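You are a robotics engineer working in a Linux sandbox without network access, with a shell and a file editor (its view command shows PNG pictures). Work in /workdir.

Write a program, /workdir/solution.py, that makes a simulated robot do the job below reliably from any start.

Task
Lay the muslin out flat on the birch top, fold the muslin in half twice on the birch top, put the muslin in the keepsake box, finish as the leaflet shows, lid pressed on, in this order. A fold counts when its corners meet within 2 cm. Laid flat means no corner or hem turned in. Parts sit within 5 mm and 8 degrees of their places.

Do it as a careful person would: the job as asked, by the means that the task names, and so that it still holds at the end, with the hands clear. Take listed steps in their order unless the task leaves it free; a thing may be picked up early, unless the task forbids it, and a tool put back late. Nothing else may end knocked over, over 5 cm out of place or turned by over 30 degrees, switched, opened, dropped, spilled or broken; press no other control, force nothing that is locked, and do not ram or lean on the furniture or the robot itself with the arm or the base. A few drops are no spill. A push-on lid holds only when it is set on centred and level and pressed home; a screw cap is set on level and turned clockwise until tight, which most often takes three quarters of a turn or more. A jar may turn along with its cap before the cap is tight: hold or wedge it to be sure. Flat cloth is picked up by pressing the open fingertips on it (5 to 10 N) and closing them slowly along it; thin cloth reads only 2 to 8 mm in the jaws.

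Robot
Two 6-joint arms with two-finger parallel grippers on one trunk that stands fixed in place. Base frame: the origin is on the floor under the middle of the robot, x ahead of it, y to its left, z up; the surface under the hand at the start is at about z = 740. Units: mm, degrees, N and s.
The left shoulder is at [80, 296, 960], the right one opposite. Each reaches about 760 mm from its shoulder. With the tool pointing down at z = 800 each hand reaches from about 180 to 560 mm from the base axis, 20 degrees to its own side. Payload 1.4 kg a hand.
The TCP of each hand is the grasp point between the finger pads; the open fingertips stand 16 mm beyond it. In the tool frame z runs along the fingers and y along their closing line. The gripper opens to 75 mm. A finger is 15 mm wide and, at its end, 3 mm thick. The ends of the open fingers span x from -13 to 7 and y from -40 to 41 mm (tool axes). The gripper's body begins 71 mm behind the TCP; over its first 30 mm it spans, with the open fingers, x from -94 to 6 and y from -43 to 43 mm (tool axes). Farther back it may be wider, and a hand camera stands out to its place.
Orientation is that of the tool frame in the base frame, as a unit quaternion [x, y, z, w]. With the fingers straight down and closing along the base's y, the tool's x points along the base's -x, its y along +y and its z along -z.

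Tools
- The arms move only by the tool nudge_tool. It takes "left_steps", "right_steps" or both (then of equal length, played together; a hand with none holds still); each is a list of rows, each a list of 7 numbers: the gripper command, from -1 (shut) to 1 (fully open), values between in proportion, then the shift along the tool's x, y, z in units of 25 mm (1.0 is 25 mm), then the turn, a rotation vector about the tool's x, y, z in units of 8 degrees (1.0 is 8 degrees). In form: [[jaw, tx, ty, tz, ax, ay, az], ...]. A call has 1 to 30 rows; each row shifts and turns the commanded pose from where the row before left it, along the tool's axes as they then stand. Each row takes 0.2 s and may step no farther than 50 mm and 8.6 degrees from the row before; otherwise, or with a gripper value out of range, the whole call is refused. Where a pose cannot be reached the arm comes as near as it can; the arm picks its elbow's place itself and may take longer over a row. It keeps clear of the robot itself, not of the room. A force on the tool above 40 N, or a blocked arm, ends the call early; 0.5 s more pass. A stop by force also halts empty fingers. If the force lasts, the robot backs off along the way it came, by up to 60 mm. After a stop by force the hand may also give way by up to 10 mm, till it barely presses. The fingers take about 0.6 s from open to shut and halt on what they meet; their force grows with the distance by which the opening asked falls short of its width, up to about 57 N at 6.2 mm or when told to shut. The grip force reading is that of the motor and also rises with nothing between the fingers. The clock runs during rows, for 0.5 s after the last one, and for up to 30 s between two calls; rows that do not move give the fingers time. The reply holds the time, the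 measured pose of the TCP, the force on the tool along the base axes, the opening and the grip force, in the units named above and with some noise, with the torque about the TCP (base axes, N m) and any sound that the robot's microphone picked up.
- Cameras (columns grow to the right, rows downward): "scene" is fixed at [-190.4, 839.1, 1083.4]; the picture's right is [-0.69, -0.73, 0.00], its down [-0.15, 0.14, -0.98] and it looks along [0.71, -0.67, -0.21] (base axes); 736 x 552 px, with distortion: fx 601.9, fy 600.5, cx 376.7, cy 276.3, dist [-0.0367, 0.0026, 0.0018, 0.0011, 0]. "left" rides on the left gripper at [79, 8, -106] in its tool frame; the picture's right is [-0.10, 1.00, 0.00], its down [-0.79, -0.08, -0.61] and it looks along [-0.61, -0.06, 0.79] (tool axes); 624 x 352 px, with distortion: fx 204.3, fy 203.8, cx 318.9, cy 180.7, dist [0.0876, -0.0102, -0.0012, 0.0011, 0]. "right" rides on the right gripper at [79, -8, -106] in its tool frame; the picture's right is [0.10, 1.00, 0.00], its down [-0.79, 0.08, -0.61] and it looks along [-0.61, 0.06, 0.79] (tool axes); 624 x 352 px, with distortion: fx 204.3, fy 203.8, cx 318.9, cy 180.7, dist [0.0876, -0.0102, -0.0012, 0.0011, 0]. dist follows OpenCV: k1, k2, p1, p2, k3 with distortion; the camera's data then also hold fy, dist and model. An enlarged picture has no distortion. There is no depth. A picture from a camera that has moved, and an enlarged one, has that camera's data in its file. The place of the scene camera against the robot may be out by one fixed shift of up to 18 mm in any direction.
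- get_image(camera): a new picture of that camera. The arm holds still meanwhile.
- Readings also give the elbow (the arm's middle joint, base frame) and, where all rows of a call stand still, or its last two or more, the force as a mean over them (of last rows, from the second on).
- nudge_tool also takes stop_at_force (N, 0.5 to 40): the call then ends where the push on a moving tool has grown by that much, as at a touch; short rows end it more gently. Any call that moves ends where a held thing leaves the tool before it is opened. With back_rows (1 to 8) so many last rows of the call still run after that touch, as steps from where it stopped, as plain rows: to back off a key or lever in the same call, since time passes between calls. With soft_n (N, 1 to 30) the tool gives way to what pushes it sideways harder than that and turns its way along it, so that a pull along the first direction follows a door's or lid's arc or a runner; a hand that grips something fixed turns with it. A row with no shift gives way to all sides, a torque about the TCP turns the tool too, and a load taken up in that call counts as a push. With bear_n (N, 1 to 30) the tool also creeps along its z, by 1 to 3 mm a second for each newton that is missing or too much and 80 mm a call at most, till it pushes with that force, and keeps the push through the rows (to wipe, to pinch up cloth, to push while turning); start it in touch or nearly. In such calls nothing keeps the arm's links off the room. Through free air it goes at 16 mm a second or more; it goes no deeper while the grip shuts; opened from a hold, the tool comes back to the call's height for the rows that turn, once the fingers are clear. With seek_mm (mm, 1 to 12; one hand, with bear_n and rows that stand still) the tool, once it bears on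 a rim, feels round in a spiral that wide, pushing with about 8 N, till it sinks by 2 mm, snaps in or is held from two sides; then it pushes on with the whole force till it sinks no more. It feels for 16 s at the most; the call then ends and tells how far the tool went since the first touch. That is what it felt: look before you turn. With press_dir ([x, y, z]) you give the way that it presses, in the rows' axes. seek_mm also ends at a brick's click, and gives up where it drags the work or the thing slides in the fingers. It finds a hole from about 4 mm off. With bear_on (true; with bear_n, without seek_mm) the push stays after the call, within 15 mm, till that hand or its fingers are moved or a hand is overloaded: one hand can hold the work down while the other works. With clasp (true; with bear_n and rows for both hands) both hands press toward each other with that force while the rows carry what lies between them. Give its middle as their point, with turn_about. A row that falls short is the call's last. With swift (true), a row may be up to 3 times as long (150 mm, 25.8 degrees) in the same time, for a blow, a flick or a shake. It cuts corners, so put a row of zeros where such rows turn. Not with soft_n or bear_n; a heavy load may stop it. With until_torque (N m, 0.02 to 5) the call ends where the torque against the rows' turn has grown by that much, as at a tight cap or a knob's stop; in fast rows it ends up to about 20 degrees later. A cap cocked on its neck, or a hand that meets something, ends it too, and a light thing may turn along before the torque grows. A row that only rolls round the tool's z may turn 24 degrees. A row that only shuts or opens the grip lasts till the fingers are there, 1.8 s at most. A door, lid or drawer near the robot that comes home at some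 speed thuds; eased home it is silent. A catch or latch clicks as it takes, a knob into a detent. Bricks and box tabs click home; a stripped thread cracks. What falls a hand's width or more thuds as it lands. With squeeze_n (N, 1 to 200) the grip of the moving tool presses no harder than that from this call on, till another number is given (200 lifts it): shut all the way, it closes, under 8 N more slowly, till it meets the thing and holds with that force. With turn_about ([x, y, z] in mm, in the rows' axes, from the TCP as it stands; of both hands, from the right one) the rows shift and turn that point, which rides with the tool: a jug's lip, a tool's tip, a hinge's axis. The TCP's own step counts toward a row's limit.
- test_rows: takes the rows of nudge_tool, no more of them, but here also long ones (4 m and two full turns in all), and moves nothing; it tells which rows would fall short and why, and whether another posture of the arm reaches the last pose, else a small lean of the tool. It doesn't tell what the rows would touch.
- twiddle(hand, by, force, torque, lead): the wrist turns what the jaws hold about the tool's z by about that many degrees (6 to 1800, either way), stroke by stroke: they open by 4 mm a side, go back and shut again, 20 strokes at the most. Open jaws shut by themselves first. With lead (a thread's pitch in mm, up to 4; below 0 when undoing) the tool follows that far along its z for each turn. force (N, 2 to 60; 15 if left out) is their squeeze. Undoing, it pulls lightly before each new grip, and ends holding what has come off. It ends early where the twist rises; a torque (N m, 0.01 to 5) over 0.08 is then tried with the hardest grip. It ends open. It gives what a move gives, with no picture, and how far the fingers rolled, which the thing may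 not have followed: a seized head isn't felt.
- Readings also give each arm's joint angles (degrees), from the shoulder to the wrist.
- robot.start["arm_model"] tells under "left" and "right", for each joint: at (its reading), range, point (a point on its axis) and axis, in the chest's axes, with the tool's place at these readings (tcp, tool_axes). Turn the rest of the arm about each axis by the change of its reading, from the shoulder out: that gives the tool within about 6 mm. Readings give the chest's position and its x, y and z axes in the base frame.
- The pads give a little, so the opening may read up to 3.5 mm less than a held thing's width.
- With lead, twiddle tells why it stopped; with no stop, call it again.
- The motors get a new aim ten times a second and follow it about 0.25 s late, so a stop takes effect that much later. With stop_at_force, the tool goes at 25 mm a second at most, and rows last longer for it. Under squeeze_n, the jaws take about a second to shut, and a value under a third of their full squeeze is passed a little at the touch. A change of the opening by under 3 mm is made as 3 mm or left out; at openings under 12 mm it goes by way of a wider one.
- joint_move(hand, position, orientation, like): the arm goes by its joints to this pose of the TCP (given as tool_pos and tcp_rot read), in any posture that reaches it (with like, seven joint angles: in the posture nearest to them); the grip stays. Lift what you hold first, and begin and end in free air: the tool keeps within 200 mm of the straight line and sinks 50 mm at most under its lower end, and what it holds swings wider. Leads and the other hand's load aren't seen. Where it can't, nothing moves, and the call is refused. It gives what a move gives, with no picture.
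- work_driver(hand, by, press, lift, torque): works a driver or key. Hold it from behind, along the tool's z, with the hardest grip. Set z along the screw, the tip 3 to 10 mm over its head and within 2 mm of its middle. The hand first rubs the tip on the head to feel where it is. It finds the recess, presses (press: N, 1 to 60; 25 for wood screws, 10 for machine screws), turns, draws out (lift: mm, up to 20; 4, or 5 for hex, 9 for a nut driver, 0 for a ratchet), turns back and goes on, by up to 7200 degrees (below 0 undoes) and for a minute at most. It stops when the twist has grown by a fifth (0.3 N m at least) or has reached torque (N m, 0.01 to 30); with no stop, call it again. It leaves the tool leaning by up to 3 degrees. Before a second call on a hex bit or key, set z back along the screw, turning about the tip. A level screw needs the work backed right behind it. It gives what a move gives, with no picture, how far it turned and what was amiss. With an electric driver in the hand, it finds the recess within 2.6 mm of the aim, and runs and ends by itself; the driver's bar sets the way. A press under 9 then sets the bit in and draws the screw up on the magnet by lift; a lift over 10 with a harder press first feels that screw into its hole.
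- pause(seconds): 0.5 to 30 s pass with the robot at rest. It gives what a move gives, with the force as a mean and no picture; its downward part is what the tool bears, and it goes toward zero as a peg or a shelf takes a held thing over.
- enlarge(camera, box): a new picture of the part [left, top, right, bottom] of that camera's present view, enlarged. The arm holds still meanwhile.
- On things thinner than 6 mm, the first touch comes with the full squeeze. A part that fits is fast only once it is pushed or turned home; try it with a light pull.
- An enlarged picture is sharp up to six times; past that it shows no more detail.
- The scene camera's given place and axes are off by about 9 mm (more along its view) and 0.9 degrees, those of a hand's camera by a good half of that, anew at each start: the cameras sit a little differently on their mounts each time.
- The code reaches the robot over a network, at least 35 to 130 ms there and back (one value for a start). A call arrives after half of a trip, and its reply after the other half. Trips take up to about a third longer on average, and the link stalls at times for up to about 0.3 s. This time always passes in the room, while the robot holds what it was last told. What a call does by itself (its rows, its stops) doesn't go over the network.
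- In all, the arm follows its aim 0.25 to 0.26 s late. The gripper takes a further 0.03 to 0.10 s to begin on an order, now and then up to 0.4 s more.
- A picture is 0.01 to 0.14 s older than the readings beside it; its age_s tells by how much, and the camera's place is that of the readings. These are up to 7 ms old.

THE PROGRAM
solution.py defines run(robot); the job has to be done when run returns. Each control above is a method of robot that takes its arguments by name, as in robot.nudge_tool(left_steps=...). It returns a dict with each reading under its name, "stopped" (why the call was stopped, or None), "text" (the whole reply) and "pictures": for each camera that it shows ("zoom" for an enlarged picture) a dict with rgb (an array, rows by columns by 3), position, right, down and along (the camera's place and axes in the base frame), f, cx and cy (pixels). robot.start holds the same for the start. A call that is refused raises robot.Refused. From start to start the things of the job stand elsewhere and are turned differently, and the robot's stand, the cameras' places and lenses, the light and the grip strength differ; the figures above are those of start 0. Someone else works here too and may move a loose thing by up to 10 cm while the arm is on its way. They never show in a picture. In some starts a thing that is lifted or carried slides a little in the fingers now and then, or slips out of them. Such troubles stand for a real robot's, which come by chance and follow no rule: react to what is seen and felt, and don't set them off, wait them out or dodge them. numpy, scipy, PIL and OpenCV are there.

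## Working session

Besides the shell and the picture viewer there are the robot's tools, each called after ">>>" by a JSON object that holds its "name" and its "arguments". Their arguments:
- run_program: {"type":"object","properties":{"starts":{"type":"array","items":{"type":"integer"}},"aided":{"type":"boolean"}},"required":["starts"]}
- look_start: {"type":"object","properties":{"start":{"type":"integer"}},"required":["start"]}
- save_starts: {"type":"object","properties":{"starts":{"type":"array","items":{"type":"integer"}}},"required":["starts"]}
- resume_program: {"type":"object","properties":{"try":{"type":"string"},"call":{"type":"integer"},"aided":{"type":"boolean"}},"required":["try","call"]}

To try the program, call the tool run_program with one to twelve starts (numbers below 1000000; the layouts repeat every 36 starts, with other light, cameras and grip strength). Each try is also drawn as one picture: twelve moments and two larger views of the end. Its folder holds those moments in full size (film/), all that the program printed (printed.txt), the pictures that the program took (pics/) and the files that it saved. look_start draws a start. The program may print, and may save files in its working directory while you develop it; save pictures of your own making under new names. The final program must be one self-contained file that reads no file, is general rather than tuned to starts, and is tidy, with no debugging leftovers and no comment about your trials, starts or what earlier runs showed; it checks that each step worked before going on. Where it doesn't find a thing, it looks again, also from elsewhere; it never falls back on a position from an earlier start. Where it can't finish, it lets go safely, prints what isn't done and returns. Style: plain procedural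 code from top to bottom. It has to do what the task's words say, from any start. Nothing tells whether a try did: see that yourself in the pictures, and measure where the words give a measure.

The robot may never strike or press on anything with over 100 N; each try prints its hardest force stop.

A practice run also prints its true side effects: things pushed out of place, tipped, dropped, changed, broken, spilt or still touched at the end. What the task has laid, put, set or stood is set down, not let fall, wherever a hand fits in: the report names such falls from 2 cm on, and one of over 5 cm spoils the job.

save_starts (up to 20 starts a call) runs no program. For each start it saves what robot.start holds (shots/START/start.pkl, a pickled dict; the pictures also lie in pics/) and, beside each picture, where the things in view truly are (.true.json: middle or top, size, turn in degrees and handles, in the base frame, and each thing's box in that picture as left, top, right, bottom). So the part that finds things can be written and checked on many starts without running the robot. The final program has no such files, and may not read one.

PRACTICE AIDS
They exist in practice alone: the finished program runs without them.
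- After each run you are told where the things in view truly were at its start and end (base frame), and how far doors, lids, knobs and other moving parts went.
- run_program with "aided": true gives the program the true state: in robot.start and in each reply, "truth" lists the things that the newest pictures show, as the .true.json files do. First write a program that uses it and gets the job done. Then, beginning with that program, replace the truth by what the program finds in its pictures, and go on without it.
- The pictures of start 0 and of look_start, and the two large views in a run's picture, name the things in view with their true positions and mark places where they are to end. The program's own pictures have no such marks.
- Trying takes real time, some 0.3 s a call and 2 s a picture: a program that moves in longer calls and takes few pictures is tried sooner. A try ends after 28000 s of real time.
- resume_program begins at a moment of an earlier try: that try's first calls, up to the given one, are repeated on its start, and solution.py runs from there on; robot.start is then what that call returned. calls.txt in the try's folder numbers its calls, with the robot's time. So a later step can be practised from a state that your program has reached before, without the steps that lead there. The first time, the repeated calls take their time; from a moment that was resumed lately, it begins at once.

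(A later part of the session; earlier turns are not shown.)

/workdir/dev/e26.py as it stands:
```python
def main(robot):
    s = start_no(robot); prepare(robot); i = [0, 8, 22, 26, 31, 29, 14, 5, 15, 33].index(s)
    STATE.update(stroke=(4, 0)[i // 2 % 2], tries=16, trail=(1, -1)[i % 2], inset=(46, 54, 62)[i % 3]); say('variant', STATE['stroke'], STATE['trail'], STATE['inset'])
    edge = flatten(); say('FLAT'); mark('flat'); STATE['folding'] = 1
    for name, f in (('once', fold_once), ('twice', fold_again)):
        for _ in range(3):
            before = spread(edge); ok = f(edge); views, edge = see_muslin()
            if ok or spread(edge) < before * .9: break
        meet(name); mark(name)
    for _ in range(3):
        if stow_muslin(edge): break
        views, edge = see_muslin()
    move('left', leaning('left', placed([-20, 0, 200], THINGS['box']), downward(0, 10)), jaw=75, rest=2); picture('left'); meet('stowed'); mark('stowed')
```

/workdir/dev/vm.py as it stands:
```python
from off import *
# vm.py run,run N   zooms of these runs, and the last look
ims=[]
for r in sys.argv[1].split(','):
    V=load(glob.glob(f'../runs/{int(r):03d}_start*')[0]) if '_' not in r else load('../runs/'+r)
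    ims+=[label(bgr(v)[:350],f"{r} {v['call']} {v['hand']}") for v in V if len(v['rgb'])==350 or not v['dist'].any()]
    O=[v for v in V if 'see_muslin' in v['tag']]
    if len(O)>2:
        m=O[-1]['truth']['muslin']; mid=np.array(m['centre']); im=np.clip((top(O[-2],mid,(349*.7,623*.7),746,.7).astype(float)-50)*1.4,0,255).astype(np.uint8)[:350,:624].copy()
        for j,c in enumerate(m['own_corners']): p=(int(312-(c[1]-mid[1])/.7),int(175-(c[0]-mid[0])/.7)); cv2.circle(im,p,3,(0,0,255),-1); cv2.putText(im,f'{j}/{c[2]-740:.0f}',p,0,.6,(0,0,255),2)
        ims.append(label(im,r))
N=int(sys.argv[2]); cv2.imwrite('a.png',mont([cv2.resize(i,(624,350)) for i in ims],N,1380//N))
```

```bash
cd /workdir; grep -h -E 'variant|shut|MEET|pinched|hang|laid|twice m|!!|Error' runs/04[4-6]*/out.txt | cut -c1-150; cd dev; python3 vm.py 44,45,46 3
```

```text
[152 t194] variant 68 73
[156 t195] MEET start [269. 273.   9.   7. 270. 274.]
[163 t211]    shut [2.8]
[166 t212] pinched muslin (446,176,1) (432,-10,5) (427,-14,8) (427,196,6) 0.38 778.0 {}
[169 t214] hang muslin (455,115,65) (434,83,44) (431,73,38) (413,100,31) 0.09 907.0 {}
[172 t222] laid muslin (463,87,1) (440,47,7) (436,44,8) (418,40,1) 0.25 784.0 {}
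[177 t228] twice muslin (463,86,1) (440,46,7) (437,43,8) (418,40,1) 0.27 770.0 {}
[177 t228] MEET twice [47. 51. 64.  4. 24. 20.]
[152 t194] variant 85 73
[156 t195] MEET start [269. 273.   9.   7. 270. 274.]
[163 t208]    shut [9.3]
[166 t209] pinched muslin (456,177,1) (435,-11,5) (430,-15,8) (432,208,9) 0.43 769.0 {}
[169 t211] hang muslin (448,106,31) (437,74,41) (425,72,1) (429,125,5) 0.13 897.0 {}
[172 t219] laid muslin (450,39,1) (445,53,1) (409,13,0) (404,50,0) 0.25 799.0 {}
[177 t225] twice muslin (450,39,1) (445,53,1) (409,13,0) (404,50,0) 0.25 795.0 {}
[177 t225] MEET twice [15. 49. 47. 54. 41. 37.]
[152 t194] variant 105 73
[156 t195] MEET start [269. 273.   9.   7. 270. 274.]
[163 t211]    shut [5.0]
[166 t212] pinched muslin (470,176,1) (457,8,1) (452,-5,9) (459,187,4) 0.43 769.0 {}
[169 t214] hang muslin (486,93,77) (443,81,47) (433,64,28) (449,87,33) 0.13 904.0 {}
[172 t223] laid muslin (492,99,1) (445,51,4) (439,33,15) (449,45,2) 0.28 781.0 {}
[177 t229] twice muslin (492,98,1) (445,51,4) (439,33,16) (449,44,2) 0.3 772.0 {}
[177 t229] MEET twice [67. 85. 69. 22.  8. 20.]
```

View /workdir/dev/a.png

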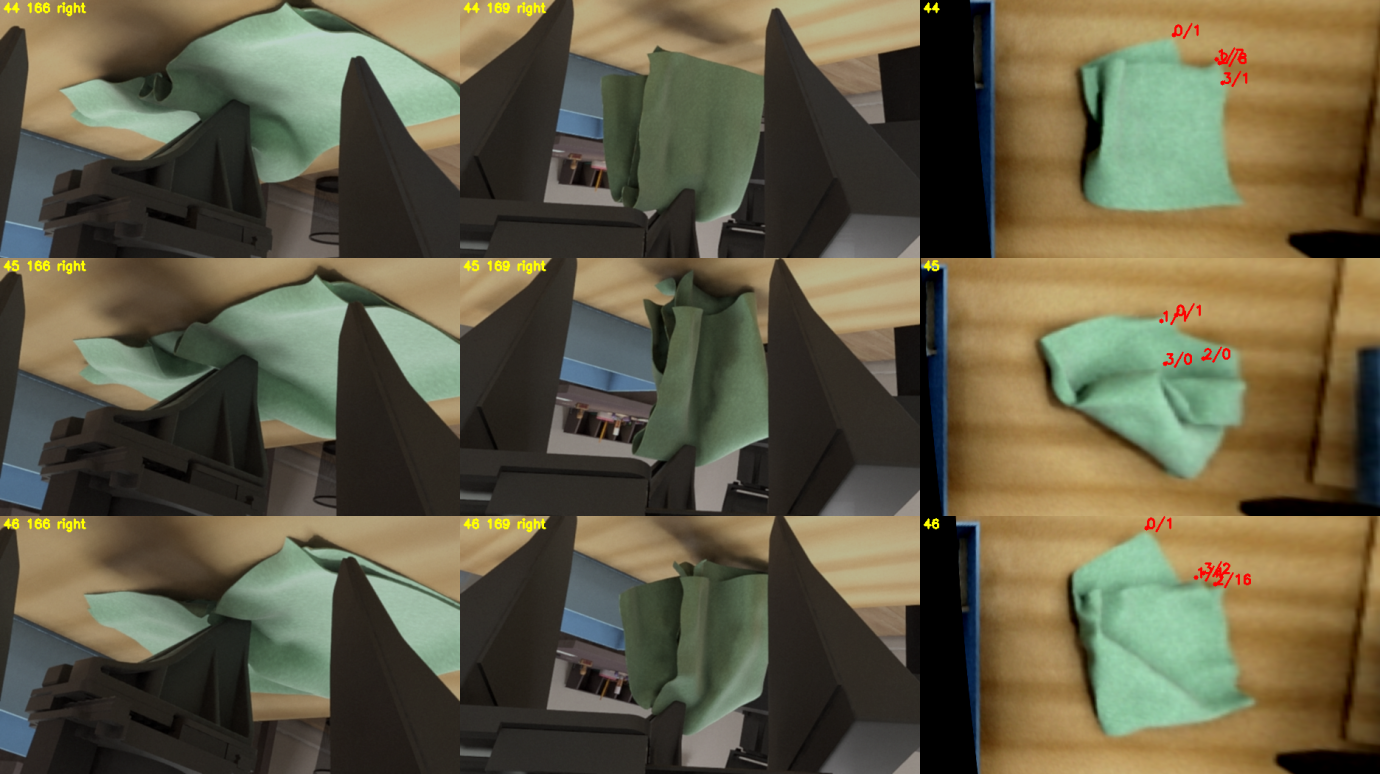

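```bash
cd /workdir; wc -l src/*.py dev/c4.py dev/x*.py dev/e26.py dev/e27.py
```

```text
  285 src/p1_arm.py
  266 src/p2_see.py
  452 src/p3_cloth.py
   48 dev/c4.py
    1 dev/x0.py
   26 dev/x1.py
   17 dev/x2.py
   16 dev/x3.py
   15 dev/x4.py
    4 dev/x9.py
   13 dev/e26.py
   15 dev/e27.py
 1158 total
```

```bash
cd /workdir; cat src/p1_arm.py
```

```text
"""Lay out and fold the muslin, pack the keepsake box as the leaflet shows, and press its lid on.

Lengths are in mm and angles in degrees, in the base frame. A pose is (position, rotation matrix).
"""
import cv2
import numpy as np
from scipy.ndimage import map_coordinates
from scipy.spatial.transform import Rotation

HANDS = ('left', 'right')
SIDE = {'left': 1, 'right': -1}
X, Y, Z = np.eye(3)
TABLE = 740.
FINGERTIP = 16.
JOINT_RANGE = np.array([[-140, 140], [-88, 118], [16, 175], [-88, 88], [-88, 88], [-118, 118.]])
HAND_HULL = np.array([[79, 0, -106], [-94, -43, -71], [-94, 43, -71], [6, -43, -71], [6, 43, -71.]])
TRUNK_FRONT, TRUNK_TOP = 190., 895.

STATE = {}                                          # the robot and its newest readings
AIM = {}                                            # each hand's commanded pose, as the motors read
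JAW = {}                                            # each hand's commanded opening
ERROR = {hand: np.zeros(15) for hand in HANDS}      # joint offsets, camera shift and turn, shoulder shift
THINGS = {}                                         # the pose in which each thing was last seen


# ---------------------------------------------------------------- geometry

def turn(vector):
    return cv2.Rodrigues(np.radians(np.asarray(vector, float)))[0]


def turn_vector(rotation):
    return Rotation.from_matrix(rotation).as_rotvec(degrees=True)


def unit(vector):
    return vector / np.linalg.norm(vector)


def distance(a, b):
    return np.linalg.norm(np.asarray(a)[..., :2] - np.asarray(b)[..., :2], axis=-1)


def bearing(vector):
    return np.degrees(np.arctan2(vector[1], vector[0]))


def heading(yaw):
    return turn(yaw * Z)[:, 0]


def wrap(angle, period=360):
    return (angle + period / 2) % period - period / 2


def at_height(point, z):
    return np.array([point[0], point[1], z], float)


def placed(points, pose):
    return np.asarray(points) @ pose[1].T + pose[0]


def downward(yaw=0., pitch=0., roll=0.):
    """A tool that points down, faces along yaw, and has its fingertips swung forward by pitch."""
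    return turn(yaw * Z) @ turn(-pitch * Y) @ turn(roll * X) @ np.diag([-1., 1., -1.])


# ---------------------------------------------------------------- kinematics

def shoulder(hand):
    return np.array([60., 300. * SIDE[hand], 960.])


def azimuth(hand, point):
    return bearing(np.asarray(point)[:2] - shoulder(hand)[:2])


def tool_pose(hand, q):
    rotation = turn(q[0] * Z)
    position = shoulder(hand) + rotation @ [20, 0, 0]
    for angle, link in zip(q[1:4], ([0, 0, 264.2], [-59.8, 0, 245], [0, 0, 73.8])):
        rotation = rotation @ turn(angle * Y)
        position = position + rotation @ link
    rotation = rotation @ turn(q[4] * X) @ turn(q[5] * Z)
    return position + rotation @ [44.1, 0, 166.6], rotation


def joints(hand, pose):
    """The joint angles for a pose; beyond the arm's length, those of the stretched arm."""
    position, rotation = pose
    wrist = position - rotation @ [44.1, 0, 166.6] - shoulder(hand)
    swing = bearing(wrist)
    local = turn(-swing * Z) @ rotation
    side = np.degrees(np.arcsin(-local[1, 2]))
    pitch = np.degrees(np.arctan2(local[0, 2], local[2, 2])) % 360
    roll = bearing((turn(-side * X) @ turn(-pitch * Y) @ local)[:, 0])
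    out = np.hypot(*wrist[:2]) - 20 - 73.8 * np.sin(np.radians(pitch))
    up = wrist[2] - 73.8 * np.cos(np.radians(pitch))
    bend = np.arccos(np.clip((out ** 2 + up ** 2 - 264.2 ** 2 - 252.2 ** 2) / (2 * 264.2 * 252.2), -1, 1))
    upper = np.degrees(np.arctan2(out, up) - np.arctan2(252.2 * np.sin(bend), 264.2 + 252.2 * np.cos(bend)))
    elbow = np.degrees(bend) + 13.72
    return np.array([swing, upper, elbow, pitch - upper - elbow, side, roll])


def slack(q, error):
    """How far the joints truly stand from their readings: fixed offsets and the elbow's sag."""
    return error[:6] + [0, 0, .55 * np.sin(np.radians(q[1] + q[2] - 14)), 0, 0, 0]


def true_pose(hand, q, error=None):
    error = ERROR[hand] if error is None else error
    position, rotation = tool_pose(hand, q + slack(q, error))
    return position + error[12:], rotation


def read_joints(hand, pose):
    q = joints(hand, (pose[0] - ERROR[hand][12:], pose[1]))
    return q - slack(q, ERROR[hand])


def reachable(hand, pose, margin=3.):
    q, hull = read_joints(hand, pose), placed(HAND_HULL, pose)
    return bool(np.all(q > JOINT_RANGE[:, 0] + margin) and np.all(q < JOINT_RANGE[:, 1] - margin) and q[2] > 35
                and np.all((hull[:, 0] > TRUNK_FRONT + margin) | (hull[:, 2] > TRUNK_TOP)))


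def leaning(hand, position, rotation):
    """That pose, leant as little as the arm needs to reach it, and drawn toward its resting pose if that is not enough."""
    for part in np.arange(0, 1, .05):
        point, axes = between((np.asarray(position, float), rotation), rest_pose(hand), part)
        for lean in sorted(range(-24, 70, 2), key=abs):
            pose = point, turn(lean * heading(azimuth(hand, point) - 90)) @ axes
            if reachable(hand, pose):
                return pose
    return rest_pose(hand)


def pitched(hand, ends, yaw, least=0):
    """The pose with the fingers' ends at that point, closing level, and pitched as little as the arm needs."""
    for pitch in range(least, 50, 2):
        rotation = downward(yaw, pitch)
        pose = ends - rotation @ [0, 0, FINGERTIP], rotation
        if reachable(hand, pose, 5) and reachable(hand, (pose[0] + 25 * Z, rotation), 2):
            return pose
    return None


def raised(hand, pose, height):
    return leaning(hand, pose[0] + height * Z, pose[1])


# ---------------------------------------------------------------- motion

def reading(hand):
    reply = STATE['reply']
    return np.array(reply[hand + '_tool_pos'], float), Rotation.from_quat(reply[hand + '_tcp_rot']).as_matrix()


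def where(hand):
    return true_pose(hand, joints(hand, reading(hand)))


def aimed(hand):
    return true_pose(hand, joints(hand, AIM[hand]))


def opening(hand):
    return STATE['reply'][hand + '_gripper_width']


def step_count(a, b, step, spin=None):
    angle = np.linalg.norm(turn_vector(a[1].T @ b[1]))
    return max(1, int(np.ceil(max(np.linalg.norm(b[0] - a[0]) / step, angle / (spin or min(7.5, step / 4 + 2))))))


def between(a, b, part):
    return a[0] + (b[0] - a[0]) * part, a[1] @ turn(turn_vector(a[1].T @ b[1]) * part)


def route(hand, a, b, step=40., count=None):
    """Poses along the straight line from a to b; by way of the joints where that is out of reach."""
    count = count or step_count(a, b, step)
    path = [between(a, b, (i + 1) / count) for i in range(count)]
    if all(reachable(hand, pose, .5) for pose in path[:-1]):
        return path
    first, last = read_joints(hand, a), read_joints(hand, b)
    while True:
        path = [true_pose(hand, first + (last - first) * (i + 1) / count) for i in range(count)]
        if all(step_count(u, v, step) == 1 for u, v in zip([a] + path, path)):
            return path
        count += 1


def rows_for(paths, jaw):
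    """The rows that take the hands along their paths; long steps are split, and AIM and JAW follow."""
    rows = {hand: [] for hand in paths}
    JAW.update({} if jaw is None else dict.fromkeys(paths, float(jaw)))
    for i in range(max(len(path) for path in paths.values())):
        legs = {hand: (AIM[hand], tool_pose(hand, read_joints(hand, path[min(i, len(path) - 1)])))
                for hand, path in paths.items()}
        count = max(step_count(*leg, 48, 8.3) for leg in legs.values())
        for hand, leg in legs.items():
            for part in np.arange(1, count + 1) / count:
                (position, rotation), AIM[hand] = AIM[hand], between(*leg, part)
                step = np.r_[rotation.T @ (AIM[hand][0] - position) / 25, turn_vector(rotation.T @ AIM[hand][1]) / 8]
                rows[hand].append([JAW[hand] / 37.5 - 1] + np.round(step, 6).tolist())
    return rows


def play(paths, jaw=None, rest=0, **options):
    """Runs the hands along paths of true poses. False if they were stopped on the way."""
    rows = rows_for({hand: path + path[-1:] * rest for hand, path in paths.items()}, jaw)
    for first in range(0, max(map(len, rows.values())), 30):
        steps = {hand + '_steps': rows[hand][first:first + 30] for hand in paths}
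        reply = STATE['reply'] = STATE['robot'].nudge_tool(**steps, **options)
        if reply['stopped'] or 'as far as' in reply['text']:
            for hand in paths:
                AIM[hand] = reading(hand)
                if not reply['stopped']:
                    renew_aim(hand)
            return False
    return True


def renew_aim(hand):
    """Gives the robot the hand's aim outright, after rows that it could not follow to their end."""
    try:
        STATE['reply'] = STATE['robot'].joint_move(hand=hand, position=AIM[hand][0].tolist(),
                                                   orientation=Rotation.from_matrix(AIM[hand][1]).as_quat().tolist())
    except STATE['robot'].Refused:
        pass


def move(hand, *poses, step=40., jaw=None, rest=0, **options):
    path = [aimed(hand)]
    for pose in poses:
        path += route(hand, path[-1], pose, step)
    return play({hand: path[1:]}, jaw, rest, **options)


def shift(hand, offset, **options):
    position, rotation = aimed(hand)
    return move(hand, leaning(hand, position + offset, rotation), **options)


def move_both(poses, step=40., jaw=None, rest=0, count=None, **options):
    count = count or max(step_count(aimed(hand), pose, step) for hand, pose in poses.items())
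    paths = {hand: route(hand, aimed(hand), pose, step, count) for hand, pose in poses.items()}
    return play(paths, jaw, rest, **options)


def corrected(hand, pose, gain=.85):
    """The hand's aim, moved on by what the hand still lacks of that pose."""
    (position, rotation), aim = where(hand), aimed(hand)
    return aim[0] + gain * (pose[0] - position), turn(gain * turn_vector(pose[1] @ rotation.T)) @ aim[1]


def home_in(poses, tolerance=2.5, rounds=3):
    for _ in range(rounds):
        off = {hand: pose for hand, pose in poses.items() if np.linalg.norm(pose[0] - where(hand)[0]) > tolerance}
        if not off:
            return
        move_both({hand: corrected(hand, pose) for hand, pose in off.items()}, step=15)


def grip(hands, *widths, **options):
    """Sets the fingers to these openings in turn, with the arms at rest."""
    rows = [[width / 37.5 - 1, 0, 0, 0, 0, 0, 0] for width in widths]
    STATE['reply'] = STATE['robot'].nudge_tool(**{hand + '_steps': rows for hand in hands}, **options)
    JAW.update(dict.fromkeys(hands, float(widths[-1])))


def steady(*hands):
    """A dying wiggle of all joints, which works off their friction so that the hands come to their aims."""
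    swings = np.outer([1, 1, -.9, -.9, .7, .7, -.5, -.5, .3, .3, -.15, 0], [.7, 1, -1, 1, 1, 1])
    play({hand: [true_pose(hand, joints(hand, AIM[hand]) + swing) for swing in swings] for hand in hands})


def rest_pose(hand):
    return np.array([280., 300. * SIDE[hand], 980.]), downward()


def park(hand, **options):
    move(hand, leaning(hand, *rest_pose(hand)), **options)
```

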